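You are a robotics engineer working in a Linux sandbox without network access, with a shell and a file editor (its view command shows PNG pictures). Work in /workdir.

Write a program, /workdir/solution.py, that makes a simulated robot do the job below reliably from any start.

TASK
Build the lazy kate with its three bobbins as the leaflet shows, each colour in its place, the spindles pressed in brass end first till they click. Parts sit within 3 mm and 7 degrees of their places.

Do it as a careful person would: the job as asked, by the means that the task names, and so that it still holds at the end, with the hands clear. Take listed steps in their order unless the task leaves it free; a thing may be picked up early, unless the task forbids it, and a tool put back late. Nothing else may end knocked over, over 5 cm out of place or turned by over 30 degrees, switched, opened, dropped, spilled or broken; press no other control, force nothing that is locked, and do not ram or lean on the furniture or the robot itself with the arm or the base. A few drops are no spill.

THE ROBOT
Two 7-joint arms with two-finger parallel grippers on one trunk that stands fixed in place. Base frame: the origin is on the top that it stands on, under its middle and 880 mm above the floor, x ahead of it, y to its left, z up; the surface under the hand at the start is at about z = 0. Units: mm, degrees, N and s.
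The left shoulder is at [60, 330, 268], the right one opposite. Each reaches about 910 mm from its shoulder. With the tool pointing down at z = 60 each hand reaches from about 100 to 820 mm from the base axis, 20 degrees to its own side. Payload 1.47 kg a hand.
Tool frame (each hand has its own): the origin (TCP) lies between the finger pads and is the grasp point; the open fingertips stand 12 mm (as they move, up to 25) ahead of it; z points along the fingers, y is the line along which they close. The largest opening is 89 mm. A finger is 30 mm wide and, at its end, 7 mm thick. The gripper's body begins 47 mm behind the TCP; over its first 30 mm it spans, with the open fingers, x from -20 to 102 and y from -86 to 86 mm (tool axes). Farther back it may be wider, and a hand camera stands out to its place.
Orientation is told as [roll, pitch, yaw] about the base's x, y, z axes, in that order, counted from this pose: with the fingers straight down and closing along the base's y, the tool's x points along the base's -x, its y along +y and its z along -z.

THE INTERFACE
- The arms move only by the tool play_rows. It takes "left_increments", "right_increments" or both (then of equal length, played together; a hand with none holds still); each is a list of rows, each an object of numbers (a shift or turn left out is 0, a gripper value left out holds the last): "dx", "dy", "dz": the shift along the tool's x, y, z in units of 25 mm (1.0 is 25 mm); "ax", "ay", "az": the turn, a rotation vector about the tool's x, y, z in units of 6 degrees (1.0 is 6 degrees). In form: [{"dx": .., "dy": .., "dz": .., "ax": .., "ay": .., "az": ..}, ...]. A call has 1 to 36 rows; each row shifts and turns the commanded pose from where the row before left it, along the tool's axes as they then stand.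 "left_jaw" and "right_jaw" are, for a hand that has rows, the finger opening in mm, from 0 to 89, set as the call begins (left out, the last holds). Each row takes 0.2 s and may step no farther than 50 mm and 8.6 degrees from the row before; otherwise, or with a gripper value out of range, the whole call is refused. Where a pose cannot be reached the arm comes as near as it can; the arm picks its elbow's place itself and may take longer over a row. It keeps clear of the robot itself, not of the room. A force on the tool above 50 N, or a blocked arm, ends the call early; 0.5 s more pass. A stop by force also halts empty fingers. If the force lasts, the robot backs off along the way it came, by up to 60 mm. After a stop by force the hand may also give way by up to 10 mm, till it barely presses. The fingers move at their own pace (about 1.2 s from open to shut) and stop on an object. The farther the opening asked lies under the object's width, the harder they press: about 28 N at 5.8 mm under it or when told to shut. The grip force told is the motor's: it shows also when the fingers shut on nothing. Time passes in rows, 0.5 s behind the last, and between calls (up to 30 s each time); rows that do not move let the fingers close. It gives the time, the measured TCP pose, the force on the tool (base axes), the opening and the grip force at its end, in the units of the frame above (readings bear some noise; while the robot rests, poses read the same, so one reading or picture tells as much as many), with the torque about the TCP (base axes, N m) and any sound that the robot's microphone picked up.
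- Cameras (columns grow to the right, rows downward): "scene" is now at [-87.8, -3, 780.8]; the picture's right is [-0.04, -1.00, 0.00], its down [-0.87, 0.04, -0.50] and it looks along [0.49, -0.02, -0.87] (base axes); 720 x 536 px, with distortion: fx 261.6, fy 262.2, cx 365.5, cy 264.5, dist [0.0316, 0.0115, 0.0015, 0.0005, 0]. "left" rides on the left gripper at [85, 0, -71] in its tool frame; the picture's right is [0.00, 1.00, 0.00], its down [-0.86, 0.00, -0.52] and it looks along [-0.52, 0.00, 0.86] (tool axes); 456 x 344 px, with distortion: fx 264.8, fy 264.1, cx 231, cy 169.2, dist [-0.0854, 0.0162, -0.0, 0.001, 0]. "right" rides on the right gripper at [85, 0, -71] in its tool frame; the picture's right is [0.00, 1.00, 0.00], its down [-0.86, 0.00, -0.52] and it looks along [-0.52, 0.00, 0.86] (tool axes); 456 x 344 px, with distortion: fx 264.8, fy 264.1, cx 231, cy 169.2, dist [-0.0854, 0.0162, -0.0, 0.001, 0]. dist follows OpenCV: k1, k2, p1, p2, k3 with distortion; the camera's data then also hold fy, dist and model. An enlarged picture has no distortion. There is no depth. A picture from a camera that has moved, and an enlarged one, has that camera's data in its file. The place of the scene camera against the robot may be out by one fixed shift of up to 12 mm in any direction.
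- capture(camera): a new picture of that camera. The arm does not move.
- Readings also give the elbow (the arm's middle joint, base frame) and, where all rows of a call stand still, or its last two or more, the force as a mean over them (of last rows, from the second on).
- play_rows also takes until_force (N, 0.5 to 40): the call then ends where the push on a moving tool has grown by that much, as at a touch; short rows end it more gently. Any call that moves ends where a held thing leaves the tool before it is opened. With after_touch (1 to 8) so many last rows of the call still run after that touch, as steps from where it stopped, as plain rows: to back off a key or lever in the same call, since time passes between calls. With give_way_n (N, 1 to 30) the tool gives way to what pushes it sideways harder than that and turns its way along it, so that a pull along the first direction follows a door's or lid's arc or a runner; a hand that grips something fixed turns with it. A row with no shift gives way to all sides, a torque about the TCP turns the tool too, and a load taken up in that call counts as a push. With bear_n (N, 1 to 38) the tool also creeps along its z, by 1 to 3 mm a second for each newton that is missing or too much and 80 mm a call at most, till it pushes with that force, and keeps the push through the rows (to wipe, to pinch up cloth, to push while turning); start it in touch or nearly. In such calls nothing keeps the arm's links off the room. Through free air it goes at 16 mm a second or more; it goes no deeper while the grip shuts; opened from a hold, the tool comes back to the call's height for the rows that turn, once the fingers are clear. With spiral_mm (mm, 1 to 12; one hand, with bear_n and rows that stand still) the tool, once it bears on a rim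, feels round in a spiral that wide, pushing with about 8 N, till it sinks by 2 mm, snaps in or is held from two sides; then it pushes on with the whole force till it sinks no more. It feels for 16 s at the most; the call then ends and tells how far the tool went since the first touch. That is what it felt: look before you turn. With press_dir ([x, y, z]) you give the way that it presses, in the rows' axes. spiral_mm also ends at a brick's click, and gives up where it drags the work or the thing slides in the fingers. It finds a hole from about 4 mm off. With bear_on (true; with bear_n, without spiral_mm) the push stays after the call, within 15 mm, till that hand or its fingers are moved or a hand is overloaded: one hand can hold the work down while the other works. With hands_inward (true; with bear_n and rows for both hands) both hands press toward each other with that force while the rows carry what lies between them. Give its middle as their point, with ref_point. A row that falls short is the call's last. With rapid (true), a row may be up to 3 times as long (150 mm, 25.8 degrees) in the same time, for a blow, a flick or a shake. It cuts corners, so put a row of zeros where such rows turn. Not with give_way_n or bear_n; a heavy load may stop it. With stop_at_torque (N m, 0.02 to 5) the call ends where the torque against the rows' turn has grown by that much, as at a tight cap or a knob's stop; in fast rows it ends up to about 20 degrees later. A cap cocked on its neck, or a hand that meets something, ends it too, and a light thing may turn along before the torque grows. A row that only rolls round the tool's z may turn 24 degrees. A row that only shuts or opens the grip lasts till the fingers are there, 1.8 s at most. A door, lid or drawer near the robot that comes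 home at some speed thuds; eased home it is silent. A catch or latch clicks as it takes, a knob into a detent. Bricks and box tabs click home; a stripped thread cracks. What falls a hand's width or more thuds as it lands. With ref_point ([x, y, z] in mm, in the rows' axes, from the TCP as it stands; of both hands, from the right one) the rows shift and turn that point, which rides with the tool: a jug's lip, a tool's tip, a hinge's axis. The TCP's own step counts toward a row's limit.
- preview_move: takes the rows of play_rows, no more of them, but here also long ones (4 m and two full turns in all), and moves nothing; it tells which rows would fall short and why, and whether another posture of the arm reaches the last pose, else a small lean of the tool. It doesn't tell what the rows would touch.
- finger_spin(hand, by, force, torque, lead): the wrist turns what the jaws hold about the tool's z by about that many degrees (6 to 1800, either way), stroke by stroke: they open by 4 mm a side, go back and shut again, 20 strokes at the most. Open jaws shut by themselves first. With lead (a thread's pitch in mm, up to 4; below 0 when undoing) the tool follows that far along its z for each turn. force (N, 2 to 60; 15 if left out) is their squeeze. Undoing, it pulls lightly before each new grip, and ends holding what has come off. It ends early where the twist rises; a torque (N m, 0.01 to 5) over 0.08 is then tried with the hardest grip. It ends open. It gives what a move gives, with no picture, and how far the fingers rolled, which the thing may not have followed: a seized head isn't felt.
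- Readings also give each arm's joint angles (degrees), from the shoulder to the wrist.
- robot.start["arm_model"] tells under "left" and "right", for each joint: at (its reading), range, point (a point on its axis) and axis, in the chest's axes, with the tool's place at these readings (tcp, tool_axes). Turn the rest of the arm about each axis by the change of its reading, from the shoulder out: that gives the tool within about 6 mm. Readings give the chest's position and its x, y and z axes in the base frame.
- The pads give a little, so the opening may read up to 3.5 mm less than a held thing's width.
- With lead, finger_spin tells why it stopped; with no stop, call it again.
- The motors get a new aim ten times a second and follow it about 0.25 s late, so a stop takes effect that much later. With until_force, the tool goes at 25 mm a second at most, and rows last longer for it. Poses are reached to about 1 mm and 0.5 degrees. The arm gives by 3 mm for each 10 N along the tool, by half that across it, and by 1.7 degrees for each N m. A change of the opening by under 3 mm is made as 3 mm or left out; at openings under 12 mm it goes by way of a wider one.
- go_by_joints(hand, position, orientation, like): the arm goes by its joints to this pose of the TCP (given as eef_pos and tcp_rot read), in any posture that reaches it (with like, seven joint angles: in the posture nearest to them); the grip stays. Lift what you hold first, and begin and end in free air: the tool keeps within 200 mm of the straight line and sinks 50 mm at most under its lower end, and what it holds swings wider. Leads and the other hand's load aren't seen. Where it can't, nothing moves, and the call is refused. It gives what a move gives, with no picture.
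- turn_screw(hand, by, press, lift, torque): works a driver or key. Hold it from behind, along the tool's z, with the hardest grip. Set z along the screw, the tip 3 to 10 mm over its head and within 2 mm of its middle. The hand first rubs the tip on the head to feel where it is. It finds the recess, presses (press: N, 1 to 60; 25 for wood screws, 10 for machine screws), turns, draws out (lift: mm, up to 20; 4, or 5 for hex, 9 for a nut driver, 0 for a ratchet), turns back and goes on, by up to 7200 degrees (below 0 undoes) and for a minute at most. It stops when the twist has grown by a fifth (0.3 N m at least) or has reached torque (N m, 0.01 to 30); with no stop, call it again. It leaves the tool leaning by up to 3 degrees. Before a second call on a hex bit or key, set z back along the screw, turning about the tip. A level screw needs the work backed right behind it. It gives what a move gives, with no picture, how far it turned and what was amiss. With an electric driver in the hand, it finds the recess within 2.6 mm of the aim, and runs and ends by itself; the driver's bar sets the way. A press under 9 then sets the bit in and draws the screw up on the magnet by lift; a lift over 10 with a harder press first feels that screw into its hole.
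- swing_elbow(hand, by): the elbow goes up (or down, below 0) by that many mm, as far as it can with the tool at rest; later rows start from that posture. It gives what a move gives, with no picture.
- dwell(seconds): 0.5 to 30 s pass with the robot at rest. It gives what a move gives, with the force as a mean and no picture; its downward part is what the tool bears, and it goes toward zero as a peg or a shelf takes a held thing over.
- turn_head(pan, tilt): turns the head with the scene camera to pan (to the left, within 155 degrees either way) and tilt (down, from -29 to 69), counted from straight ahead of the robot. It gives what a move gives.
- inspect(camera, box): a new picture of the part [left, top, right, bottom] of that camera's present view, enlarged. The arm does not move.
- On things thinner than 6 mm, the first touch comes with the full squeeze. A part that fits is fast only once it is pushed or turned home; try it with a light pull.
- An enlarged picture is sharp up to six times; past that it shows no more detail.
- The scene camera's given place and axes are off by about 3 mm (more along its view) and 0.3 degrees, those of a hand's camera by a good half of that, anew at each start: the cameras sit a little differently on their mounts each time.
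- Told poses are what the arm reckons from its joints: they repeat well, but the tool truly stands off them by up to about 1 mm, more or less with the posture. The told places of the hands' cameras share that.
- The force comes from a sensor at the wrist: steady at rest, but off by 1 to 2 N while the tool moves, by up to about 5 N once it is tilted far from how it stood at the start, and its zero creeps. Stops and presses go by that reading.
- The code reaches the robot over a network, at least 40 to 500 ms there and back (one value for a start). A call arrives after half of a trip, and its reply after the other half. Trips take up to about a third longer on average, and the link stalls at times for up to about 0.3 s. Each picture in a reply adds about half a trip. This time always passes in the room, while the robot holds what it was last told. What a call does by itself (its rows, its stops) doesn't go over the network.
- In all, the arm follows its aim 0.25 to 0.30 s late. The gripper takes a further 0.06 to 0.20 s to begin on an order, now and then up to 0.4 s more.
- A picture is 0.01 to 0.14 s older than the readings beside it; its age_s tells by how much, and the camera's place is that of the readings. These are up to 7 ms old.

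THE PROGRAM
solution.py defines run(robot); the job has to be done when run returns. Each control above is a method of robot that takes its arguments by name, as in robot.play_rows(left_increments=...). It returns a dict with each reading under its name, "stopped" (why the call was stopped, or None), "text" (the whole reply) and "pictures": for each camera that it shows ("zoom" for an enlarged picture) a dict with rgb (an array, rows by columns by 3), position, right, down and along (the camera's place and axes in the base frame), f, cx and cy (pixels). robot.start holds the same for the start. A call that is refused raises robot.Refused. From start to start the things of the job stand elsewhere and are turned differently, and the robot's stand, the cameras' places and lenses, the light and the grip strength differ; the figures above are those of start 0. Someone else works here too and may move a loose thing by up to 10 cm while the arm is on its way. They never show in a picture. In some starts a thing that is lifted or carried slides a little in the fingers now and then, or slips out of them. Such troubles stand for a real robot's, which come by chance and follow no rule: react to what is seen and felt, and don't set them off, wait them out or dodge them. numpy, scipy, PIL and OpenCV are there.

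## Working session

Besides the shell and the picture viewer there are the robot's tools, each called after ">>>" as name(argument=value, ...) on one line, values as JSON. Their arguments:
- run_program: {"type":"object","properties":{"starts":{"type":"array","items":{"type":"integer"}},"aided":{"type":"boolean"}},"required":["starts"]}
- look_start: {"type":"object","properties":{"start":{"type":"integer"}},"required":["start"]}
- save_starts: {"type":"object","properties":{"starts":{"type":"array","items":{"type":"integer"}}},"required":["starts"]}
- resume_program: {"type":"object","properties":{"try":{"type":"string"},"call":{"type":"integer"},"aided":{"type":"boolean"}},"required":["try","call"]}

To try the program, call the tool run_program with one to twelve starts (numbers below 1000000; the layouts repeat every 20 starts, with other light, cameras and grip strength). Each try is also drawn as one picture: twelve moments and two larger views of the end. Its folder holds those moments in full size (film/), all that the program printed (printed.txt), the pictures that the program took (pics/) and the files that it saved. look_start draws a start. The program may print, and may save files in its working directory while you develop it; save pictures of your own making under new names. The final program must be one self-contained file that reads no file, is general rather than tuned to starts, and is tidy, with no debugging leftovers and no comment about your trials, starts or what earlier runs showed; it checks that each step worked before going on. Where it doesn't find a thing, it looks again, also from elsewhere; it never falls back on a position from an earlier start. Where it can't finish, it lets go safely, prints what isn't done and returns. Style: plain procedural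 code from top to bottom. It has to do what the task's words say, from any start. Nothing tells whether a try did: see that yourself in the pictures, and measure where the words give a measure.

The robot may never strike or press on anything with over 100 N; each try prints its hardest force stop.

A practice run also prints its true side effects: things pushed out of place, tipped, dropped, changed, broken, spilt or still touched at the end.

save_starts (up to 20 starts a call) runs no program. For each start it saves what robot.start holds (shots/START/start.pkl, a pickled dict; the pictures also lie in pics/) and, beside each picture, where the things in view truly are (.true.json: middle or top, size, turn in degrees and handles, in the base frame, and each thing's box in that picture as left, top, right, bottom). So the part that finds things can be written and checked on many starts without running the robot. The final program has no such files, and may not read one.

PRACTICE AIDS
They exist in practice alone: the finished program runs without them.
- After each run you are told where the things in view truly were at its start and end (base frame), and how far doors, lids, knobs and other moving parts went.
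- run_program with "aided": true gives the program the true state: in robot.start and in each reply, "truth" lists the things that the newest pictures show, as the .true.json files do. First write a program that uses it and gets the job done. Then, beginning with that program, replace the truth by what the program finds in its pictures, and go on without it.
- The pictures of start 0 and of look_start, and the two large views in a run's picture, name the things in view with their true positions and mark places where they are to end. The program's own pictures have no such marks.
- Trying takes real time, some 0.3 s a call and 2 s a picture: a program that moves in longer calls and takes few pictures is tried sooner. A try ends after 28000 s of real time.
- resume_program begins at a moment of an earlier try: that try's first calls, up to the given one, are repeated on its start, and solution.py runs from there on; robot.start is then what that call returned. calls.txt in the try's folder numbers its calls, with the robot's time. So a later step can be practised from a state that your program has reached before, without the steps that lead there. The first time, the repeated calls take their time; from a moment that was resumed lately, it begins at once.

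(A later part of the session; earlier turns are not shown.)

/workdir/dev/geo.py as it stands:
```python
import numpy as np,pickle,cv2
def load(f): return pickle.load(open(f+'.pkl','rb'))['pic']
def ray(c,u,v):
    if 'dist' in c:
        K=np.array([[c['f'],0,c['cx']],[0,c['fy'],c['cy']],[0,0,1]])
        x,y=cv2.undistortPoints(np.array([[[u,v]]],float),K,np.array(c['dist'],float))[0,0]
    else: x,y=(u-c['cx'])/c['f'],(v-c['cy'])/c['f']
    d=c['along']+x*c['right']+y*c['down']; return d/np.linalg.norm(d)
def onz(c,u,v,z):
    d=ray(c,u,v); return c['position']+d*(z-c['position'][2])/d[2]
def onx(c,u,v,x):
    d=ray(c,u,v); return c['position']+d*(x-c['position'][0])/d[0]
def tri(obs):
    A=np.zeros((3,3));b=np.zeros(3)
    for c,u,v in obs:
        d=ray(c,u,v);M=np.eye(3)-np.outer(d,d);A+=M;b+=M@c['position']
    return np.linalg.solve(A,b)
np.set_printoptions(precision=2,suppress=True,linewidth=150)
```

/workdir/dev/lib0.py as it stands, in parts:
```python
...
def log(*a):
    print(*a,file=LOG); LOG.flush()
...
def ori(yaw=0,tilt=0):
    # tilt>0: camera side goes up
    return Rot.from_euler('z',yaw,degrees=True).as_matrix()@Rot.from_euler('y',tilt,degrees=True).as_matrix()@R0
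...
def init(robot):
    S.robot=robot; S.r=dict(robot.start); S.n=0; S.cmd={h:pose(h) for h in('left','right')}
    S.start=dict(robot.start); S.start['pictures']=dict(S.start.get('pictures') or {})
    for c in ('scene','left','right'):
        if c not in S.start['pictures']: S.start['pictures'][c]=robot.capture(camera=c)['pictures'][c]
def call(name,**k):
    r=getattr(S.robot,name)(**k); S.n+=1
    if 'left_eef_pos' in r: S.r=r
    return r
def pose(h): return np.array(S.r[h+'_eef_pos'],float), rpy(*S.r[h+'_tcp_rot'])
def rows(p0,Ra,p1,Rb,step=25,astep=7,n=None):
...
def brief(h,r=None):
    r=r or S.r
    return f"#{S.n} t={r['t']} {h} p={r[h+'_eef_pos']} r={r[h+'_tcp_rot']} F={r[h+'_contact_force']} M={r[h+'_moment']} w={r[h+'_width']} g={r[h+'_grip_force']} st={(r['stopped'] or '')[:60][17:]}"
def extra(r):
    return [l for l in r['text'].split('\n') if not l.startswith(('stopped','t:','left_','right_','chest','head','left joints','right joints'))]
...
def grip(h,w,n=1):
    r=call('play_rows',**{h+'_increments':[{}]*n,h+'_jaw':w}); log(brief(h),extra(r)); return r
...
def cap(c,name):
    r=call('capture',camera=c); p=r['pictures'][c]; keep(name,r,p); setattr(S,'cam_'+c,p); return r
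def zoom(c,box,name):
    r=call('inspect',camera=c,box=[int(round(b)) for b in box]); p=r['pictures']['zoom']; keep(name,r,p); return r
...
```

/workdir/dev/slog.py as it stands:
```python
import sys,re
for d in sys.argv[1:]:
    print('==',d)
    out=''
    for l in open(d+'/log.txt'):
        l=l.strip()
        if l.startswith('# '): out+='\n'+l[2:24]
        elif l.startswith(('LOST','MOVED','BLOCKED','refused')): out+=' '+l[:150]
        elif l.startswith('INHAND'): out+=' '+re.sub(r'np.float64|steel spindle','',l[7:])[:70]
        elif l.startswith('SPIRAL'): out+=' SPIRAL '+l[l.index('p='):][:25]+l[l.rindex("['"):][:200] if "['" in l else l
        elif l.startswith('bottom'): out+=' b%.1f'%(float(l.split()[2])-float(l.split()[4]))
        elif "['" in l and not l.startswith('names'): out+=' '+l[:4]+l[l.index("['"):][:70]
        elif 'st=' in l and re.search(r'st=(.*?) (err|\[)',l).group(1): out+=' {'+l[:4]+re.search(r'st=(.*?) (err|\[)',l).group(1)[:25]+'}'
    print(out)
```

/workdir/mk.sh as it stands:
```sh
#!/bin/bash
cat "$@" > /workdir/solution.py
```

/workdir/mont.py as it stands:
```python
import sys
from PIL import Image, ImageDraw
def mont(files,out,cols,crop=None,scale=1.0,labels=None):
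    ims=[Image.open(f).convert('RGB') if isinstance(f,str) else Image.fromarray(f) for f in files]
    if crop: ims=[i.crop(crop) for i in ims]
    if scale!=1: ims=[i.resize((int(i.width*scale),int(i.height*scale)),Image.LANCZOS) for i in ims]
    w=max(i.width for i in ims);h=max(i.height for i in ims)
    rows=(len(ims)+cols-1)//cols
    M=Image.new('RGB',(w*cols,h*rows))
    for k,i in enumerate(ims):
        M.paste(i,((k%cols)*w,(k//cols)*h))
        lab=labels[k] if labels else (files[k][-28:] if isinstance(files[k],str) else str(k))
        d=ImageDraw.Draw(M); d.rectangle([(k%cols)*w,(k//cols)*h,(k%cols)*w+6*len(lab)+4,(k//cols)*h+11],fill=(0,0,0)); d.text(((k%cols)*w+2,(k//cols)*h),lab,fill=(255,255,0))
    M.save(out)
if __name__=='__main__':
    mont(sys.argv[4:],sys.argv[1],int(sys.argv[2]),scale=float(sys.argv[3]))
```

```bash
cd /workdir; python dev/slog.py runs/014_start43 runs/014_start44 | cut -c1-300; sed -n '/# spindle 0/,/# spindle 1/p' runs/014_start41/log.txt | cut -c1-190;  grep -A8 "job disc1" runs/014_start41/log.txt | cut -c1-190; grep -A5 "job knob0" runs/014_start42/log.txt | cut -c1-400;
```

```text
== runs/014_start43

spindle 0 [] 8.1 {#38 (right hand): the force o} SPIRAL p=[261.1, 2.7, 133.0] r=[['the right tool went since the first touch: [-4.7, 1.8, -2.5]']
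spindle 1 [] 8.1 {#57 (right hand): the force o} SPIRAL p=[265.5, -85.0, 131.1] r['the right tool went since the first touch: [-3.3, -0.8, -19.4]', 'heard: snap']
spindle 2 [] 8.1 {#74 (right hand): the force o} SPIRAL p=[262.6, -170.7, 143.5] ['the right tool went since the first touch: [-3.8, -1.6, -6.9]']
job pad0 [344.0, -129. ([-0.0, -0.1, 21.5], 1, 27.5, [265.0, -170.0, 195.0]) expect 22.1 {#92 (right hand): the force o} b140.3 #93 ['heard: thud']
job pad1 [375.0, -13.0 ([-0.4, -0.7, 21.5], 1, 28.1, [265.0, -85.0, 194.0]) expect 22.1 {#108(right hand): the force o} b110.7
job pad2 [272.0, 329.0 ([0.4, -0.1, 21.3], 0, 28.4, [265.0, 0.0, 195.0]) expect 22.1 {#122(left hand): the force on} b139.6
job pulley0 [364.0, 34 ([-0.6, -0.2, 15.2], 1, 54.8, [266.0, -169.0, 198.0]) expect 15.0 {#135(left hand): the force on} b132.9 #136['heard: thud']
job pulley1 [271.0, 23 ([-87.0, 22.9, 217.3], 0, 48.3, [345.0, 284.0, 20.0]) expect 15.0 LOST
job pulley2 [365.0, 18 ([0.5, -0.6, 14.5], 0, 55.1, [266.0, -1.0, 199.0]) expect 15.0 {#163(left hand): the force on} b132.9 #164['heard: thud']
job core0 [222.0, 105. ([-0.3, -0.0, 36.8], 1, 21.9, [266.0, -169.0, 230.0]) expect 36.9 {#178(left hand): the force on} b122.1
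job core1 [433.0, 71.0 ([0.2, 0.0, 36.5], 0, 21.3, [265.0, -85.0, 231.0]) expect 36.9 {#192 (left hand): the force o} b4.9
job disc0 [215.0, -288 #199['right hand out of reach, approached as far as the arm can: row 5 (ro BLOCKED
job disc1 [399.0, -446 {#205(right hand): the force o} BLOCKED
job disc2 [350.0, -554 {#211(right hand): the force o} BLOCKED
job bar0 [435.0, -65.0 MOVED [435.0, -65.0, 17.0] {'name': 'top bar', 'centre': [441.0, -65.0, 17.0], 'size': [210.0, 24.0, 10.0], 'yaw': -86.0, 'tilt': 0, 'foot_top_z': [12 ([0.2, -0.2, 20.2], 0, 24.0, [265.0, -84.0, 196.0]) expect 21.4 {#228(right hand): the force o} b28.6
job knob0 [292.0, -327 ([1.4, -0.5, 12.3], 1, 22.4, [264.0, -169.0, 204.0]) expect 12.9 {#241(right hand): the force o} b18.6 #242['heard: thud']
job knob1 [350.0, -271 ([-0.1, -0.5, 13.1], 1, 22.4, [265.0, -85.0, 203.0]) expect 12.9 b-2.0
job knob2 [375.0, 45.0 ([0.6, -0.1, 12.1], 1, 23.5, [265.0, 0.0, 204.0]) expect 12.9 {#270(left hand): the force on} b18.2 #271['heard: thud']
== runs/014_start44

spindle 0 #34 ['heard: thud'] [] 0.0 LOST
spindle 1 [] 8.1 {#51 (right hand): the force o} SPIRAL p=[267.8, -29.1, 148.0] r['the right tool went since the first touch: [-0.7, 5.0, -2.6]']
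spindle 2 [] 8.1 #69 ['heard: snap', 'stops so far: 1, the hardest at 50 N'] #70 ['stops so far: 1, the hardest at 50 N'] #71 ['stops so far: 1, the hardest at 50 N']
job pad0 [229.0, -195. #72 ['stops so far: 1, the hardest at 50 N'] #73 ['stops so far: 1, the hardest at 50 N'] #75 ['stops so far: 1, the hardest at 50 N'] #76 ['stops so far: 1, the hardest at 50 N'] #77 ['stops so far: 1, the hardest at 50 N'] #78 ['stops so far: 1, the hardest at 50 N'] #79 ['s
job pad1 [357.0, 72.0, #85 ['stops so far: 1, the hardest at 50 N'] #86 ['stops so far: 1, the hardest at 50 N'] #88 ['stops so far: 1, the hardest at 50 N'] BLOCKED #90 ['stops so far: 1, the hardest at 50 N']
job pad2 [337.0, 286.0 #91 ['stops so far: 1, the hardest at 50 N'] #92 ['stops so far: 1, the hardest at 50 N'] #94 ['stops so far: 1, the hardest at 50 N'] #95 ['stops so far: 1, the hardest at 50 N'] #96 ['stops so far: 1, the hardest at 50 N'] #97 ['stops so far: 1, the hardest at 50 N'] #98 ['s
job pulley0 [298.0, 39 #108['stops so far: 1, the hardest at 50 N'] #109['stops so far: 1, the hardest at 50 N'] #111['stops so far: 1, the hardest at 50 N'] #112['stops so far: 1, the hardest at 50 N'] #113['stops so far: 1, the hardest at 50 N'] #114['stops so far: 1, the hardest at 50 N'] #115['s
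job pulley1 [274.0, 19 #122['stops so far: 1, the hardest at 50 N'] #123['stops so far: 1, the hardest at 50 N'] #125['stops so far: 1, the hardest at 50 N'] #126['stops so far: 1, the hardest at 50 N'] #127['stops so far: 1, the hardest at 50 N'] #128['stops so far: 1, the hardest at 50 N'] #129['s
job pulley2 [374.0, 16 #134['stops so far: 1, the hardest at 50 N'] #135['stops so far: 1, the hardest at 50 N'] #137['stops so far: 1, the hardest at 50 N'] BLOCKED #139['stops so far: 1, the hardest at 50 N']
job core0 [439.0, 325. #140['stops so far: 1, the hardest at 50 N'] #141['stops so far: 1, the hardest at 50 N'] #143['stops so far: 1, the hardest at 50 N'] #144['stops so far: 1, the hardest at 50 N'] #145['stops so far: 1, the hardest at 50 N'] #146['stops so far: 1, the hardest at 50 N'] #147['s
job core1 [282.0, 118. #154['stops so far: 1, the hardest at 50 N'] #155['stops so far: 1, the hardest at 50 N'] MOVED [282.0, 118.0, 52.0] {'name': 'bobbin core', 'centre': [330.0, 159.0, 22.0], 'size': [22.0, 21.0, 80.0], 'yaw': 157.0, 'tilt': 90, 'foot_top_z': #157['stops so far: 1, the hardest a
job core2 [334.0, -136 #171['stops so far: 1, the hardest at 50 N'] #172['stops so far: 1, the hardest at 50 N'] #174['stops so far: 1, the hardest at 50 N'] #175['stops so far: 1, the hardest at 50 N'] #176['stops so far: 1, the hardest at 50 N'] #177['stops so far: 1, the hardest at 50 N'] #178['s
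job disc0 [310.0, -460 #184['stops so far: 1, the hardest at 50 N'] #185['stops so far: 1, the hardest at 50 N'] #187['stops so far: 1, the hardest at 50 N'] #188['stops so far: 1, the hardest at 50 N'] #189['stops so far: 1, the hardest at 50 N'] #190['stops so far: 1, the hardest at 50 N'] #191['s
job disc1 [310.0, -321 #198['stops so far: 1, the hardest at 50 N'] #199['stops so far: 1, the hardest at 50 N'] #201['stops so far: 1, the hardest at 50 N'] #202['stops so far: 1, the hardest at 50 N'] #203['stops so far: 1, the hardest at 50 N'] #204['stops so far: 1, the hardest at 50 N'] #205['s
job disc2 [355.0, -225 #210['stops so far: 1, the hardest at 50 N'] #211['stops so far: 1, the hardest at 50 N'] #213['stops so far: 1, the hardest at 50 N'] #214['stops so far: 1, the hardest at 50 N'] #215['stops so far: 1, the hardest at 50 N'] #216['stops so far: 1, the hardest at 50 N'] #217['s
job bar0 [435.0, -15.0 #224['stops so far: 1, the hardest at 50 N'] #225['stops so far: 1, the hardest at 50 N'] #227['stops so far: 1, the hardest at 50 N'] #228['stops so far: 1, the hardest at 50 N'] #229['stops so far: 1, the hardest at 50 N'] #230['stops so far: 1, the hardest at 50 N'] #231['s
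job knob0 [188.0, -242 #236['stops so far: 1, the hardest at 50 N'] #237['stops so far: 1, the hardest at 50 N'] #239['right hand out of reach, approached as far as the arm can: row 5 (ro BLOCKED #241['stops so far: 1, the hardest at 50 N']
job knob1 [395.0, -166 #242['stops so far: 1, the hardest at 50 N'] #243['stops so far: 1, the hardest at 50 N'] #245['stops so far: 1, the hardest at 50 N'] BLOCKED #247['stops so far: 1, the hardest at 50 N']
job knob2 [295.0, 264. #249['stops so far: 1, the hardest at 50 N'] #250['stops so far: 1, the hardest at 50 N'] #252['stops so far: 1, the hardest at 50 N'] #253['stops so far: 1, the hardest at 50 N'] #254['stops so far: 1, the hardest at 50 N'] #255['stops so far: 1, the hardest at 50 N'] #256['s
# spindle 0
#24 t=43.0 right p=[435.0, -196.6, 215.7] r=[0.0, -0.2, -90.2] F=[-0.5, 0.3, 0.1] M=[-0.03, -0.04, 0.01] w=26.1 g=0.0 st= err [ 0.  -1.6  0.7] []
#26 t=44.6 right p=[434.6, -193.8, 199.9] r=[0.0, -0.1, -89.7] F=[0.2, 0.0, 0.4] M=[0.01, 0.03, 0.01] w=26.1 g=0.1 st= err [-0.4  1.2 -0.1] []
#27 t=45.6 right p=[435.7, -194.9, 199.9] r=[0.0, -0.1, -90.2] F=[-0.2, -0.3, 0.3] M=[0.05, -0.02, 0.01] w=26.1 g=0.2 st= err [ 0.7  0.1 -0.1] []
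#28 t=46.6 right p=[434.4, -195.0, 200.1] r=[0.0, -0.1, -90.2] F=[0.2, -0.2, 0.1] M=[0.02, 0.03, 0.01] w=26.1 g=0.0 st= err [-0.6  0.   0.1] []
#29 t=47.7 right p=[434.5, -195.1, 200.0] r=[0.0, 0.4, -89.7] F=[-0.1, 0.1, 0.0] M=[-0.01, -0.01, 0.02] w=26.1 g=0.0 st= err [-0.5 -0.1  0. ] []
#30 t=48.7 right p=[435.7, -194.9, 199.8] r=[0.1, -0.1, -90.2] F=[0.4, -0.2, 0.2] M=[0.04, 0.05, 0.01] w=26.1 g=0.1 st= err [ 0.7  0.1 -0.2] []
#31 t=52.4 right p=[434.7, -195.6, 129.2] r=[0.0, -0.1, -89.8] F=[-0.4, 0.3, 0.6] M=[-0.04, -0.05, 0.02] w=26.1 g=0.0 st= err [-0.3 -0.6  0.2] []
#32 t=54.0 right p=[434.6, -195.5, 129.2] r=[0.0, -0.1, -89.8] F=[-0.1, 0.1, 0.4] M=[0.0, -0.05, 0.01] w=8.1 g=27.6 st= []
#33 t=56.4 right p=[435.3, -195.0, 305.1] r=[-0.2, -0.1, -90.1] F=[-0.2, 0.5, -0.1] M=[-0.07, -0.01, 0.01] w=8.1 g=28.2 st= err [0.3 0.  0.1] []
#34 t=59.7 right p=[265.1, 50.2, 305.4] r=[-0.1, 0.3, -89.9] F=[0.1, 0.1, 0.0] M=[0.0, 0.02, 0.02] w=8.1 g=27.4 st= err [ 0.1 -0.2  0.4] []
#35 t=61.7 right p=[266.8, 49.7, 156.6] r=[0.2, 0.0, -89.9] F=[0.0, -0.2, 0.1] M=[0.05, -0.01, 0.01] w=8.1 g=27.6 st= err [ 1.3 -0.7  0.6] []
#36 t=62.9 right p=[265.5, 50.4, 155.8] r=[0.2, 0.0, -89.9] F=[-0.3, -0.1, -0.4] M=[0.02, -0.06, 0.0] w=8.1 g=27.7 st= err [ 0.   0.  -0.2] []
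INHAND [] 8.1
#39 t=66.0 right p=[264.9, 50.1, 139.7] r=[0.2, -0.1, -90.4] F=[0.0, 0.0, -0.2] M=[0.01, 0.0, 0.02] w=8.1 g=27.9 st= err [-0.6 -0.3 -0.3] []
#40 t=68.8 right p=[265.3, 53.9, 132.6] r=[0.2, 0.7, -90.4] F=[-2.0, -1.3, 17.1] M=[-0.04, 0.19, 0.01] w=8.1 g=27.9 st= err [ 0.4  3.8 10.6] []
#41 t=70.8 right p=[265.1, 53.7, 132.8] r=[0.1, 0.6, -90.4] F=[-0.1, -0.4, 0.8] M=[0.07, -0.03, 0.01] w=25.5 g=0.1 st= []
#42 t=73.6 right p=[264.5, 48.8, 249.1] r=[-0.4, -0.6, -89.9] F=[0.0, 0.1, -0.3] M=[-0.01, -0.01, 0.01] w=25.5 g=0.1 st= err [ -0.5  -1.6 -10.9] []
# spindle 1
# job disc1 [381.0, -304.0, 18.0]
#217 t=439.1 right p=[381.4, -304.1, 250.0] r=[0.0, -0.2, -60.0] F=[-0.2, 0.1, 0.0] M=[-0.02, -0.04, 0.0] w=70.5 g=0.1 st= err [ 0.4 -0.1  0. ] []
#218 t=440.9 right p=[381.0, -304.0, 135.2] r=[-0.1, 0.2, -59.9] F=[-0.1, 0.2, 0.6] M=[-0.05, -0.03, 0.0] w=70.5 g=0.0 st= err [0.  0.  0.2] []
#220 t=446.2 right p=[382.2, -303.3, 50.0] r=[0.2, 0.1, -59.9] F=[-0.2, -0.9, 2.8] M=[0.0, -0.1, -0.02] w=70.5 g=0.6 st=(right hand): the force on the tool changed err [ 1.2  0.7 15. ] []
BLOCKED
#222 t=449.3 right p=[379.7, -303.7, 249.7] r=[0.0, -0.3, -59.9] F=[0.1, 0.1, -0.2] M=[-0.01, 0.01, 0.0] w=70.5 g=0.1 st= err [-1.3  0.3 -0.3] []
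# job disc2 [341.0, -454.0, 18.0]
#223 t=451.0 right p=[339.9, -454.3, 248.8] r=[0.2, 0.0, -60.3] F=[-0.1, -0.3, -0.1] M=[0.04, -0.01, 0.0] w=70.5 g=0.1 st= err [-1.1 -0.3 -1.2] []
#224 t=452.8 right p=[340.9, -453.9, 135.9] r=[-0.4, 0.3, -59.9] F=[-0.6, -0.4, 0.2] M=[0.05, -0.1, -0.01] w=70.5 g=0.1 st= err [-0.1  0.1  0.9] []
# job knob0 [199.0, -237.0, 26.0]
#241 t=465.7 right p=[198.5, -236.1, 249.8] r=[0.1, 0.1, -60.3] F=[-0.2, -0.1, 0.2] M=[0.02, -0.04, 0.0] w=37.6 g=0.0 st= err [-0.5  0.9 -0.2] []
#242 t=467.5 right p=[198.0, -237.6, 139.0] r=[-0.3, -0.1, -59.9] F=[-0.9, -0.7, 0.1] M=[0.12, -0.15, 0.0] w=37.6 g=0.2 st= err [-1.  -0.6  0.6] []
#244 t=472.2 right p=[200.5, -237.2, 54.1] r=[-0.2, -0.1, -59.9] F=[-0.6, -0.4, 0.0] M=[0.06, -0.1, -0.01] w=37.6 g=0.1 st= err [ 1.5 -0.2 15.7] ['right hand out of reach, approached as far as the arm can: row 6 (row 6: joint 2, 4 at its end (1 is at the shoulder); short by 16.0 mm and 0.0 degrees)']
BLOCKED
#246 t=474.9 right p=[197.4, -237.2, 250.6] r=[0.3, -0.2, -59.9] F=[-0.3, -0.8, 0.2] M=[0.13, -0.05, -0.01] w=37.6 g=0.1 st= err [-1.6 -0.2  0.6] []
```

View /workdir/runs/014_start44/film.png

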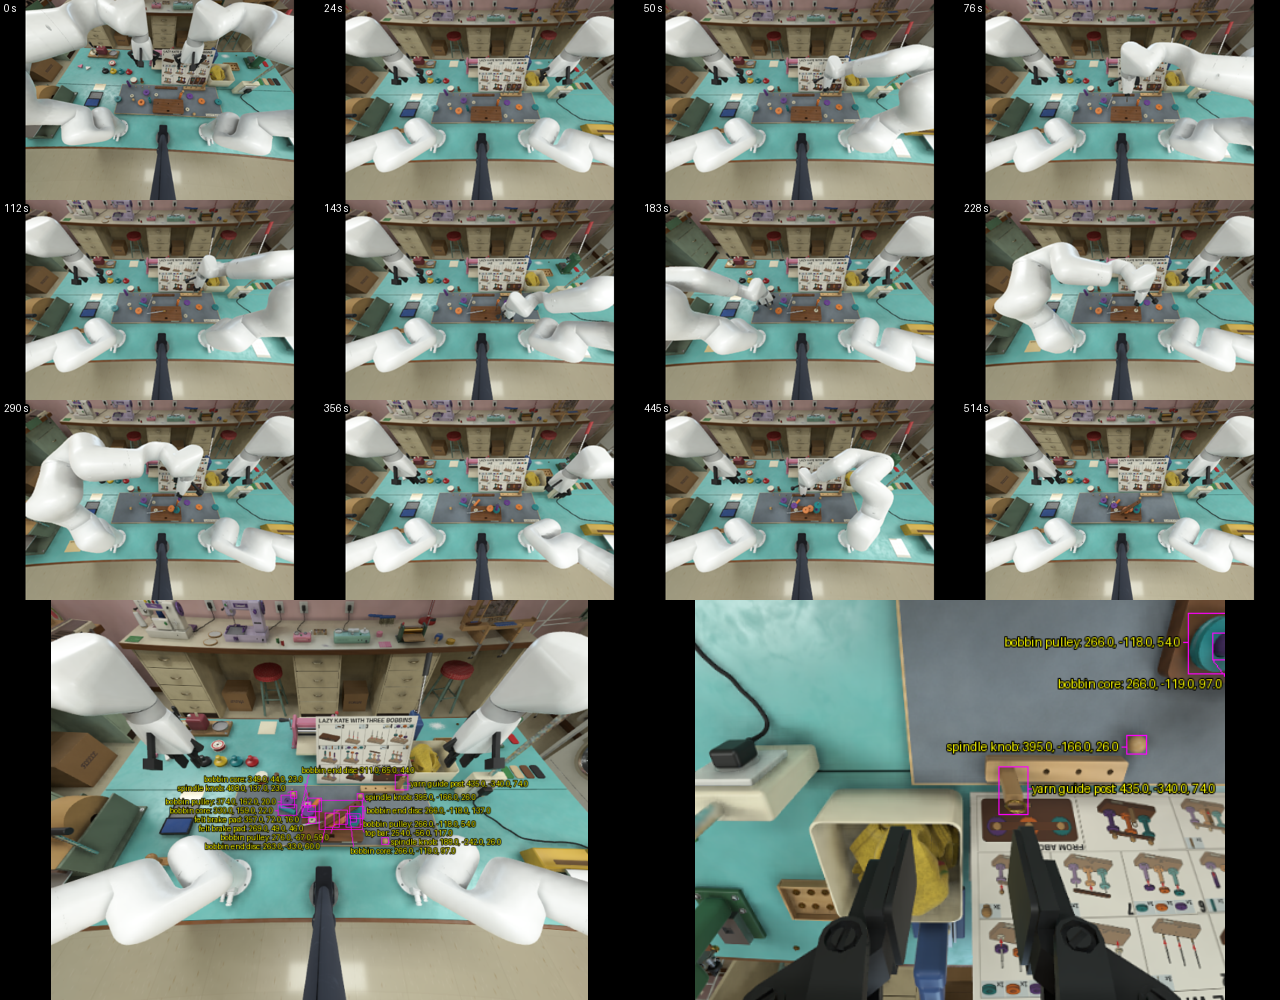

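```bash
cd /workdir
ls -la --time-style=full-iso runs/014_start4?/log.txt runs/014_start4?/a_full.png | awk '{print $7,$9}'; grep -A9 "job pulley1" runs/014_start43/log.txt | cut -c1-170; grep -n -A12 "spindle 0" runs/014_start44/log.txt | tail -5| cut -c1-170; python mont.py m1.png 4 0.8 runs/014_start43/sp0_{hover,held,heldz,rim}.png runs/014_start43/sp2_{heldz,rim}.png runs/014_start44/sp{0_held,1_held,1_heldz,1_rim,2_heldz}.png runs/014_start44/pad0_hover0.png
```

```text
23:12:34.084619051 runs/014_start41/a_full.png
23:43:24.828686694 runs/014_start41/log.txt
23:12:34.132619052 runs/014_start42/a_full.png
23:40:09.326760515 runs/014_start42/log.txt
23:12:25.680618743 runs/014_start43/a_full.png
23:37:27.200673623 runs/014_start43/log.txt
23:12:38.476619211 runs/014_start44/a_full.png
23:36:09.283005133 runs/014_start44/log.txt
# job pulley1 [271.0, 232.0, 20.0]
#138 t=259.5 left p=[271.4, 231.2, 251.1] r=[-0.1, -0.1, 20.0] F=[0.0, -0.3, 0.0] M=[0.04, 0.0, -0.02] w=70.5 g=0.0 st= err [ 0.4 -0.8  1.1] []
#139 t=261.1 left p=[270.3, 231.9, 135.0] r=[0.1, 0.2, 20.1] F=[-0.2, -0.2, 0.1] M=[0.01, -0.02, -0.01] w=70.5 g=0.1 st= err [-0.7 -0.1 -0. ] []
#141 t=265.9 left p=[271.2, 232.3, 35.0] r=[0.1, 0.2, 20.1] F=[-0.2, -0.2, 0.2] M=[0.03, -0.03, -0.01] w=70.5 g=0.1 st= err [ 0.2  0.3 -0. ] []
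#142 t=268.1 left p=[271.2, 232.2, 34.9] r=[0.0, -0.3, 20.1] F=[-0.8, 0.2, 2.9] M=[0.01, 0.05, -0.02] w=48.3 g=0.1 st= []
#143 t=270.5 left p=[271.1, 232.7, 237.3] r=[0.0, 0.0, 20.0] F=[-0.1, -0.1, -0.3] M=[0.01, -0.01, 0.0] w=48.3 g=0.1 st= err [ 0.1  0.7 -0.7] []
INHAND ([-87.0, 22.9, 217.3], 0, 48.3, [345.0, 284.0, 20.0]) expect 15.0
LOST
# job pulley2 [365.0, 188.0, 20.0]
#150 t=276.2 left p=[364.2, 188.8, 248.7] r=[-0.1, -0.3, 49.7] F=[0.0, -0.1, 0.1] M=[0.01, -0.01, -0.01] w=70.5 g=0.1 st= err [-0.8  0.8 -1.3] []
18-#32 t=51.1 right p=[434.9, -194.7, 128.9] r=[0.2, 0.0, -90.0] F=[0.0, 0.5, 0.2] M=[-0.06, 0.01, 0.0] w=8.1 g=21.8 st= []
19-#33 t=53.5 right p=[435.8, -194.9, 305.1] r=[-0.1, 0.1, -90.0] F=[0.2, 0.3, -0.4] M=[-0.04, 0.03, 0.0] w=8.1 g=21.6 st= err [0.8 0.1 0.1] []
20-#34 t=56.2 right p=[286.1, 18.8, 305.3] r=[0.0, -0.1, -90.0] F=[0.0, 0.3, 0.2] M=[-0.05, 0.0, 0.0] w=0.0 g=18.1 st= (right hand): the held thing left the tool err [ 21
21-#35 t=58.4 right p=[265.5, 50.5, 156.9] r=[-0.1, 0.0, -89.9] F=[0.0, 0.3, 0.4] M=[-0.04, 0.0, -0.01] w=0.0 g=18.2 st= err [0.  0.1 0.9] []
22-INHAND [] 0.0
```

View /workdir/m1.png

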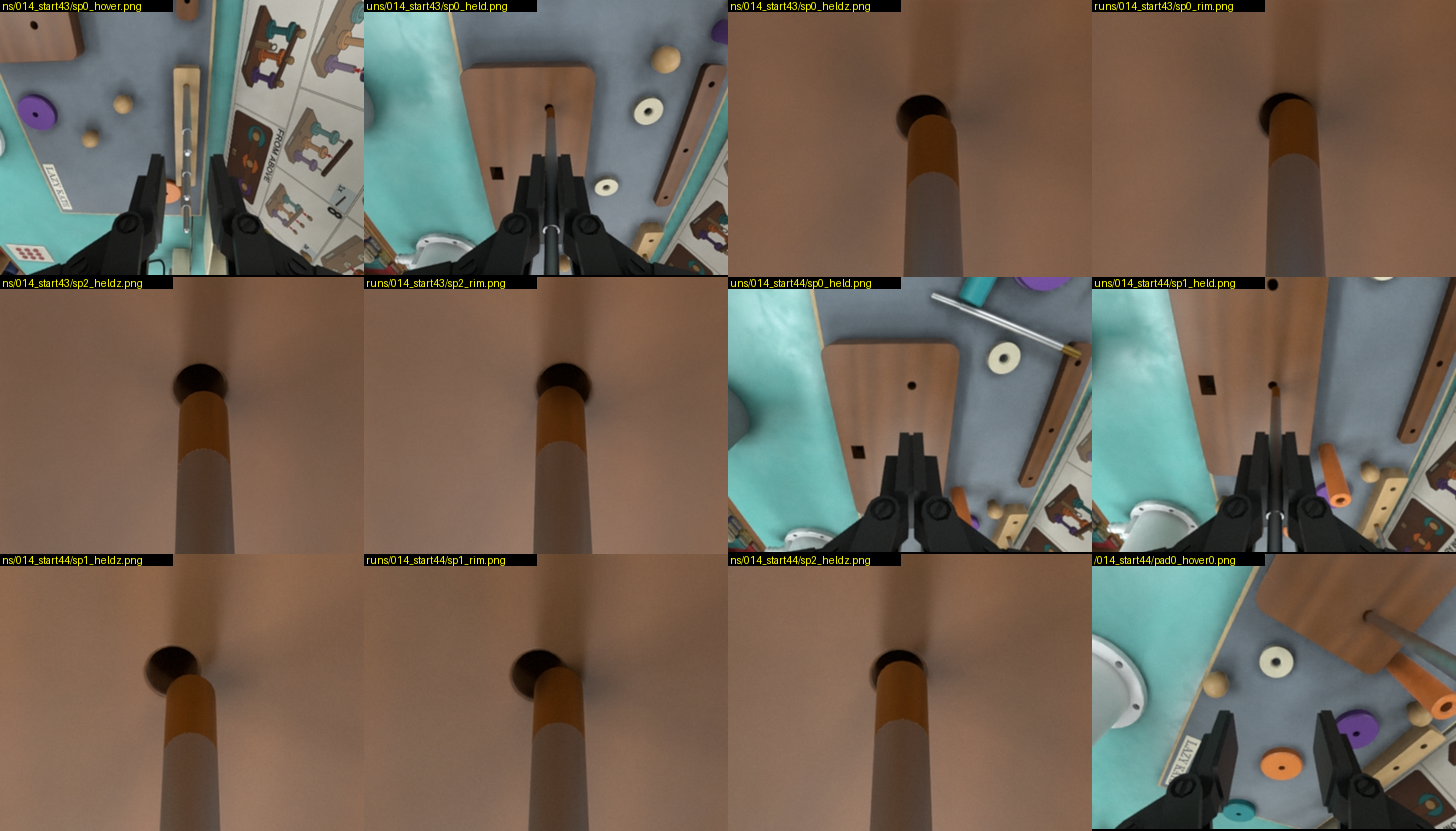

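```bash
cd /workdir
cat > dev/e8.py <<'E'
import time
def run(robot):
    init(robot); h='right'; R=ori(-90); T=np.array([265.0,50.1,0])
    def raw(d,n=1,hold=0,**k):
        t=pose(h)[1].T@np.array(d,float)/n/25
        r=call('play_rows',right_increments=[dict(dx=float(t[0]),dy=float(t[1]),dz=float(t[2]))]*n+[{}]*hold,**k); log(np.round(d,1),brief(h),extra(r)); return r
    log('# press with compensation')
    for i in range(14):
        e=T-pose(h)[0]
        r=raw([e[0]*.8,e[1]*.8,-2.5],hold=1)
        if 'snap' in r['text'] or r['right_contact_force'][2]>30: break
    log('# pull')
    r=raw([0,0,20],n=10,until_force=6)
    r=raw([0,0,0],hold=2)
    grip(h,26)
    raw([0,0,100],n=4)
    log('# micro')
    for d in([0,0,0],[.3,0,0],[.3,0,0],[.3,0,0],[.3,0,0],[-.3,0,0],[-.3,0,0],[-.3,0,0],[-.3,0,0],[0,.5,0],[0,.5,0],[0,-.5,0],[0,-.5,0]): raw(d)
    log('# hold')
    raw([0,-60,0],n=3); raw([0,0,0],hold=3); raw([0,60,0],n=3,hold=3); raw([0,0,0],hold=3)
    log('# down')
    for i in range(4): raw([0,0,-3])
    t=time.time(); p0,Ra=pose(h)
    rs=rows(p0,Ra,[199,-237,250],R,n=1)+rows(np.array([199,-237,250.]),R,[199,-237,38],R,n=1)
    r=call('preview_move',right_increments=rs); log(r['text'],time.time()-t,list(r))
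    rs=rows(p0,Ra,[350,-237,250],R,n=1)+rows(np.array([199,-237,250.]),R,[199,-237,38],R,n=1)
    t=time.time(); r=call('preview_move',right_increments=rs); log(r['text'],time.time()-t)
    t=time.time(); cap(h,'a'); log('cap',time.time()-t)
    t=time.time(); zoom(h,[100,100,200,175],'b'); log('zoom',time.time()-t)
    t=time.time(); raw([0,0,0],hold=9); log('2.5s sim',time.time()-t)
E
./mk.sh dev/lib0.py dev/e8.py
```

```text
(no output)
```

>>> resume_program(try="runs/014_start41", call=39)

```text
start 41: the program ran to its end; ended at 112 s after 39 calls; force stops 0; side effects: none; picture: runs/015_start41/film.png
truly, at the start (base frame, mm): felt brake pad middle [365.0, 65.0, 16.0], turned -90.0 degrees; bobbin pulley middle [355.0, 243.0, 20.0], turned -90.0 degrees; bobbin core middle [417.0, 226.0, 52.0], turned 31.0 degrees; bobbin end disc middle [341.0, -454.0, 18.0], turned 85.0 degrees; spindle knob middle [274.0, 281.0, 26.0], turned -138.0 degrees; felt brake pad middle [285.0, 173.0, 16.0], turned 110.0 degrees; bobbin pulley middle [404.0, 363.0, 20.0], turned -17.0 degrees; bobbin core middle [193.0, 145.0, 52.0], turned 153.0 degrees; bobbin end disc middle [381.0, -304.0, 18.0], turned 77.0 degrees; spindle knob middle [204.0, -238.0, 26.0], turned 31.0 degrees; felt brake pad middle [346.0, -52.0, 16.0], turned -70.0 degrees; bobbin pulley middle [355.0, 155.0, 20.0], turned -90.0 degrees; bobbin core middle [353.0, 22.0, 52.0], turned -81.0 degrees; bobbin end disc middle [355.0, -225.0, 18.0], turned -90.0 degrees; spindle knob middle [245.0, -392.0, 26.0], turned -18.0 degrees; top bar middle [435.0, -15.0, 17.0], turned -90.0 degrees
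truly, at the end (base frame, mm): felt brake pad middle [365.0, 65.0, 16.0], turned -90.0 degrees; bobbin pulley middle [355.0, 243.0, 20.0], turned -90.0 degrees; bobbin core middle [417.0, 226.0, 52.0], turned 31.0 degrees; bobbin end disc middle [341.0, -454.0, 18.0], turned 85.0 degrees; spindle knob middle [274.0, 281.0, 26.0], turned -138.0 degrees; felt brake pad middle [285.0, 173.0, 16.0], turned 110.0 degrees; bobbin pulley middle [404.0, 363.0, 20.0], turned -17.0 degrees; bobbin core middle [193.0, 145.0, 52.0], turned 153.0 degrees; bobbin end disc middle [381.0, -304.0, 18.0], turned 77.0 degrees; spindle knob middle [204.0, -238.0, 26.0], turned 31.0 degrees; felt brake pad middle [346.0, -52.0, 16.0], turned -70.0 degrees; bobbin pulley middle [355.0, 155.0, 20.0], turned -90.0 degrees; bobbin core middle [353.0, 22.0, 52.0], turned -81.0 degrees; bobbin end disc middle [355.0, -225.0, 18.0], turned -90.0 degrees; spindle knob middle [245.0, -392.0, 26.0], turned -18.0 degrees; top bar middle [435.0, -15.0, 17.0], turned -90.0 degrees
```

```bash
cd /workdir; cut -c1-260 runs/015_start41/log.txt | sed 's/ right / /; s/ M=[^]]*]//; s/ st= \[\]//'
```

```text
# press with compensation
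[-0.1 -0.2 -2.5] #1 t=68.5 p=[265.1, 50.4, 137.6] r=[0.2, -0.1, -90.4] F=[-0.2, -0.3, -0.2] w=8.1 g=28.3
[-0.1 -0.2 -2.5] #2 t=69.8 p=[265.2, 50.6, 136.4] r=[0.2, 0.0, -90.4] F=[-0.5, 0.2, 2.3] w=8.1 g=27.8
[-0.2 -0.4 -2.5] #3 t=71.0 p=[265.3, 50.4, 136.3] r=[0.1, 0.1, -90.4] F=[-1.0, -0.3, 6.2] w=8.1 g=27.7
[-0.2 -0.2 -2.5] #4 t=72.2 p=[265.2, 51.2, 136.0] r=[0.2, 0.2, -90.4] F=[-0.4, -0.9, 10.9] w=8.1 g=28.0
[-0.2 -0.9 -2.5] #5 t=73.5 p=[265.5, 51.3, 135.8] r=[0.0, 0.4, -90.4] F=[-0.5, 0.1, 13.6] w=8.1 g=27.9
[-0.4 -1.  -2.5] #6 t=74.7 p=[265.0, 49.9, 133.4] r=[0.0, 0.4, -90.4] F=[-1.3, -2.0, 14.5] w=8.1 g=27.9 st= ['heard: snap']
# pull
[ 0  0 20] #7 t=77.5 p=[264.0, 47.3, 143.5] r=[-0.2, 0.0, -90.3] F=[-0.2, -1.2, -4.8] w=8.1 g=27.8
[0 0 0] #8 t=79.0 p=[264.0, 47.2, 144.0] r=[-0.2, 0.0, -90.3] F=[-0.1, -0.6, -4.6] w=8.1 g=28.0
#9 t=80.8 p=[263.9, 47.8, 144.2] r=[-0.2, -0.1, -90.3] F=[0.2, 0.2, 0.0] w=25.5 g=0.2
[  0   0 100] #10 t=83.2 p=[262.8, 48.5, 244.3] r=[-0.2, -0.2, -90.3] F=[-0.3, 0.1, -0.3] w=25.5 g=0.1
# micro
[0 0 0] #11 t=84.3 p=[262.9, 48.4, 244.5] r=[-0.2, -0.1, -90.3] F=[-0.2, -0.1, 0.2] w=25.5 g=0.2
[0.3 0.  0. ] #12 t=85.3 p=[264.2, 48.3, 244.2] r=[-0.2, -0.1, -90.3] F=[-0.1, -0.4, 0.1] w=25.5 g=0.0
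[0.3 0.  0. ] #13 t=86.3 p=[264.1, 48.3, 244.2] r=[-0.2, -0.1, -90.3] F=[-0.2, -0.2, 0.1] w=25.5 g=0.0
[0.3 0.  0. ] #14 t=87.4 p=[264.1, 48.3, 244.2] r=[-0.2, -0.1, -90.3] F=[-0.3, -0.2, 0.0] w=25.5 g=0.1
[0.3 0.  0. ] #15 t=88.4 p=[264.1, 48.3, 244.2] r=[-0.2, -0.1, -90.3] F=[0.1, -0.4, 0.1] w=25.5 g=0.1
[-0.3  0.   0. ] #16 t=89.4 p=[264.1, 48.3, 244.2] r=[-0.2, -0.1, -90.3] F=[0.0, -0.3, 0.2] w=25.5 g=0.2
[-0.3  0.   0. ] #17 t=90.5 p=[264.1, 48.3, 244.2] r=[-0.2, -0.1, -90.3] F=[-0.1, -0.3, -0.1] w=25.5 g=0.0
[-0.3  0.   0. ] #18 t=91.5 p=[264.1, 48.3, 244.2] r=[-0.2, -0.1, -90.3] F=[-0.2, -0.3, 0.0] w=25.5 g=0.1
[-0.3  0.   0. ] #19 t=92.5 p=[264.1, 48.3, 244.2] r=[-0.2, -0.1, -90.3] F=[-0.1, -0.4, -0.2] w=25.5 g=0.2
[0.  0.5 0. ] #20 t=93.6 p=[264.1, 48.3, 244.2] r=[-0.2, -0.1, -90.3] F=[-0.1, -0.4, -0.1] w=25.5 g=0.0
[0.  0.5 0. ] #21 t=94.6 p=[262.8, 49.5, 244.4] r=[-0.2, -0.1, -90.3] F=[-0.2, -0.1, 0.2] w=25.5 g=0.0
[ 0.  -0.5  0. ] #22 t=95.6 p=[263.0, 48.4, 244.5] r=[-0.2, -0.1, -90.3] F=[-0.2, -0.3, 0.0] w=25.5 g=0.0
[ 0.  -0.5  0. ] #23 t=96.7 p=[262.9, 48.5, 244.5] r=[-0.2, -0.1, -90.3] F=[0.0, -0.5, 0.2] w=25.5 g=0.0
# hold
[  0 -60   0] #24 t=98.1 p=[263.7, -12.4, 244.3] r=[-0.2, 0.0, -90.4] F=[0.2, -0.2, 0.2] w=25.5 g=0.0
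[0 0 0] #25 t=99.7 p=[263.7, -12.0, 244.4] r=[-0.2, -0.1, -90.3] F=[-0.2, 0.0, 0.0] w=25.5 g=0.0
[ 0 60  0] #26 t=101.7 p=[263.6, 47.9, 244.0] r=[-0.2, -0.1, -90.3] F=[-0.5, -0.3, 0.1] w=25.5 g=0.0
[0 0 0] #27 t=103.4 p=[263.6, 47.9, 244.0] r=[-0.2, -0.1, -90.3] F=[-0.8, -0.5, 0.0] w=25.5 g=0.0
# down
[ 0  0 -3] #28 t=104.4 p=[263.5, 48.1, 240.9] r=[-0.2, -0.2, -90.3] F=[0.0, -0.8, 0.1] w=25.5 g=0.1
[ 0  0 -3] #29 t=105.4 p=[263.4, 48.0, 238.7] r=[-0.2, -0.1, -90.3] F=[-0.3, 0.1, 0.3] w=25.5 g=0.1
[ 0  0 -3] #30 t=106.5 p=[263.5, 47.6, 235.3] r=[-0.2, -0.2, -90.3] F=[0.0, -0.2, 0.1] w=25.5 g=0.0
[ 0  0 -3] #31 t=107.5 p=[263.2, 48.0, 232.5] r=[-0.2, -0.2, -90.3] F=[-0.4, 0.0, 0.2] w=25.5 g=0.0
right hand would fall short: row 2 (row 2: joint 2, 4 at its end (1 is at the shoulder); short by 16.0 mm and 0.0 degrees; another posture of the arm reaches the last pose) 1.6614000797271729 ['stopped', 'text', 'right hand would fall short', 'pictures']
every row is in reach 0.6216425895690918
cap 1.5205011367797852
zoom 1.7922189235687256
[0 0 0] #36 t=112.0 p=[263.2, 48.0, 232.7] r=[-0.2, -0.1, -90.3] F=[-0.2, -0.1, 0.1] w=25.5 g=0.2
2.5s sim 5.283349275588989
```

```bash
cd /workdir; ls runs/015_start41 runs/015_start41/film; python - <<'E'
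import pickle
for n in 'ab':
    d=pickle.load(open(f'runs/015_start41/{n}.pkl','rb')); print(d['state']['right_eef_pos'], d['truth'])
E
python mont.py m1.png 2 1.4 runs/015_start41/a.png runs/015_start41/b.png
```

```text
runs/015_start41:
a.pkl
a.png
b.pkl
b.png
calls.txt
film
film.png
log.txt
pics
printed.txt
solution.py

runs/015_start41/film:
00_0s.png
01_13s.png
02_27s.png
03_34s.png
04_47s.png
05_60s.png
06_66s.png
07_78s.png
08_88s.png
09_94s.png
10_105s.png
11_112s.png
[263.2, 48.0, 232.5] None
[263.2, 48.0, 232.5] None
```

View /workdir/m1.png

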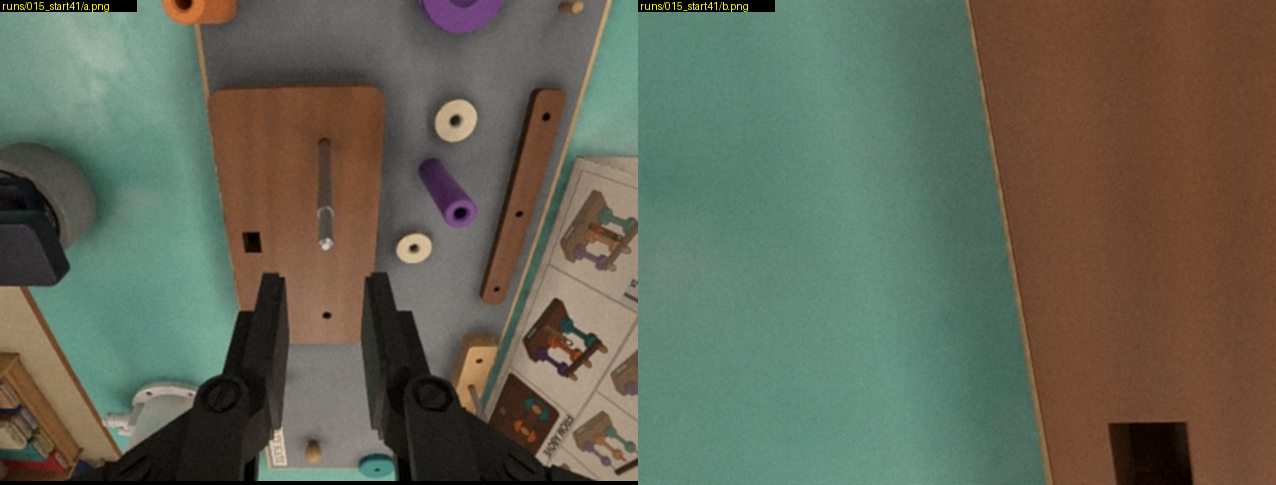

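```bash
cd /workdir; python - <<'E'
import sys; sys.path.insert(0,'dev')
from geo import *
c=load('runs/015_start41/a')
for n,(u,v) in dict(tip=(326,244),foot=(324,143),hole3=(327,315)).items():
    d=ray(c,u/1.4-.15,v/1.4-.15); print(n,onz(c,u/1.4-.15,v/1.4-.15,38), c['position']+d*(50.4-c['position'][1])/d[1])
E
grep -n "" runs/008_start0/log.txt | sed -n 10,17p | cut -c1-200;  sed -n '/# spindle 2/,/# job pad0/p' runs/014_start44/log.txt | tail -5 | cut -c1-220; sed -n '/# spindle 2/,/# job pad0/p' runs/014_start42/log.txt | tail -5 | cut -c1-220
```

```text
tip [264.38 -34.72  38.  ] [264.24  50.4  172.71]
foot [263.1   52.43  38.  ] [263.08  50.4   31.3 ]
hole3 [ 265.16 -115.82   38.  ] [264.45  50.4  215.24]
10:#9 t=19.9 right p=[265.8, 49.0, 171.8] r=[0.1, 0.0, -89.9] F=[0.1, -0.2, -0.6] M=[0.02, 0.02, 0.0] w=8.0 g=28.0 st= err [ 0.5 -1.  -0.2] []
11:#10 t=20.9 right p=[266.1, 50.8, 172.3] r=[0.1, 0.0, -89.8] F=[0.4, -0.3, -0.5] M=[0.05, 0.05, 0.0] w=8.0 g=27.7 st= err [0.8 0.8 0.3] []
12:#11 t=21.9 right p=[265.0, 49.5, 172.0] r=[0.1, 0.0, -90.3] F=[0.3, -0.1, -0.7] M=[0.02, 0.04, -0.01] w=8.0 g=27.6 st= err [-0.3 -0.5  0. ] []
13:#12 t=22.8 right p=[265.3, 50.7, 171.9] r=[-0.3, 0.1, -89.9] F=[0.1, -0.1, -0.3] M=[0.02, 0.0, -0.01] w=8.0 g=28.2 st= err [ 0.   0.7 -0.1] []
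14:#13 t=23.9 right p=[264.8, 49.6, 171.7] r=[0.1, -0.5, -89.8] F=[0.1, -0.3, -0.3] M=[0.06, 0.01, -0.01] w=8.0 g=28.3 st= err [-0.5 -0.4 -0.3] []
15:#14 t=26.6 right p=[265.3, 50.9, 152.5] r=[0.1, 0.1, -90.3] F=[0.1, 0.0, 0.3] M=[0.11, 0.03, 0.0] w=8.0 g=28.2 st=(right hand): the force on the tool changed err [ 0.   0.9 16.5] []
16:#15 t=31.1 right p=[265.4, 52.4, 141.3] r=[0.0, 0.2, -90.0] F=[-3.1, -2.0, 14.7] M=[0.0, 0.09, 0.0] w=8.0 g=27.9 st= err [0.1 2.4 7.3] ['heard: snap']
17:#16 t=32.9 right p=[265.3, 52.3, 141.2] r=[0.0, 0.1, -90.0] F=[-0.1, -0.3, 0.2] M=[0.05, -0.02, 0.0] w=25.5 g=0.1 st= []
#68 t=125.7 right p=[265.7, -119.6, 139.8] r=[0.3, -0.1, -90.4] F=[0.3, 0.5, -0.4] M=[-0.06, 0.03, 0.0] w=8.1 g=22.4 st= err [ 0.2  0.  -0.2] []
#69 t=128.7 right p=[267.1, -118.6, 131.5] r=[0.0, 0.9, -90.6] F=[0.0, 0.9, -2.9] M=[0.19, -0.02, 0.0] w=8.1 g=22.0 st= (right hand): the force on the tool passed err [1.4 1.  9.5] ['heard: snap', 'stops so far: 1, the h
#70 t=130.0 right p=[267.7, -118.0, 132.1] r=[0.0, 0.4, -90.6] F=[0.2, 0.3, 0.1] M=[-0.05, 0.03, 0.01] w=25.9 g=0.1 st= ['stops so far: 1, the hardest at 50 N']
#71 t=131.9 right p=[265.2, -120.2, 259.3] r=[-0.2, 0.2, -90.1] F=[0.3, 0.4, 0.0] M=[-0.05, 0.06, 0.0] w=25.9 g=0.0 st= err [ 0.2 -0.6 -0.7] ['stops so far: 1, the hardest at 50 N']
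# job pad0 [229.0, -195.0, 16.0]
#75 t=127.1 right p=[266.0, -119.4, 139.8] r=[0.2, 0.0, -90.0] F=[0.3, 0.4, -1.1] M=[-0.06, 0.04, 0.0] w=8.0 g=27.8 st= err [ 0.5  0.2 -0.2] []
#76 t=129.8 right p=[267.2, -116.7, 131.1] r=[-0.1, 0.4, -89.9] F=[-8.0, -2.0, 18.9] M=[-0.04, 0.43, 0.01] w=8.0 g=28.1 st= err [1.2 2.7 9.1] ['heard: snap']
#77 t=132.4 right p=[266.7, -117.8, 131.4] r=[0.3, 0.7, -89.8] F=[-0.1, -0.2, 0.1] M=[0.04, -0.02, 0.0] w=25.6 g=0.1 st= []
#78 t=134.3 right p=[265.4, -119.3, 250.6] r=[-0.1, -0.4, -90.4] F=[0.3, 0.0, -0.7] M=[0.01, 0.03, 0.0] w=25.6 g=0.0 st= err [ 0.4  0.3 -9.4] []
# job pad0 [337.0, -208.0, 16.0]
```

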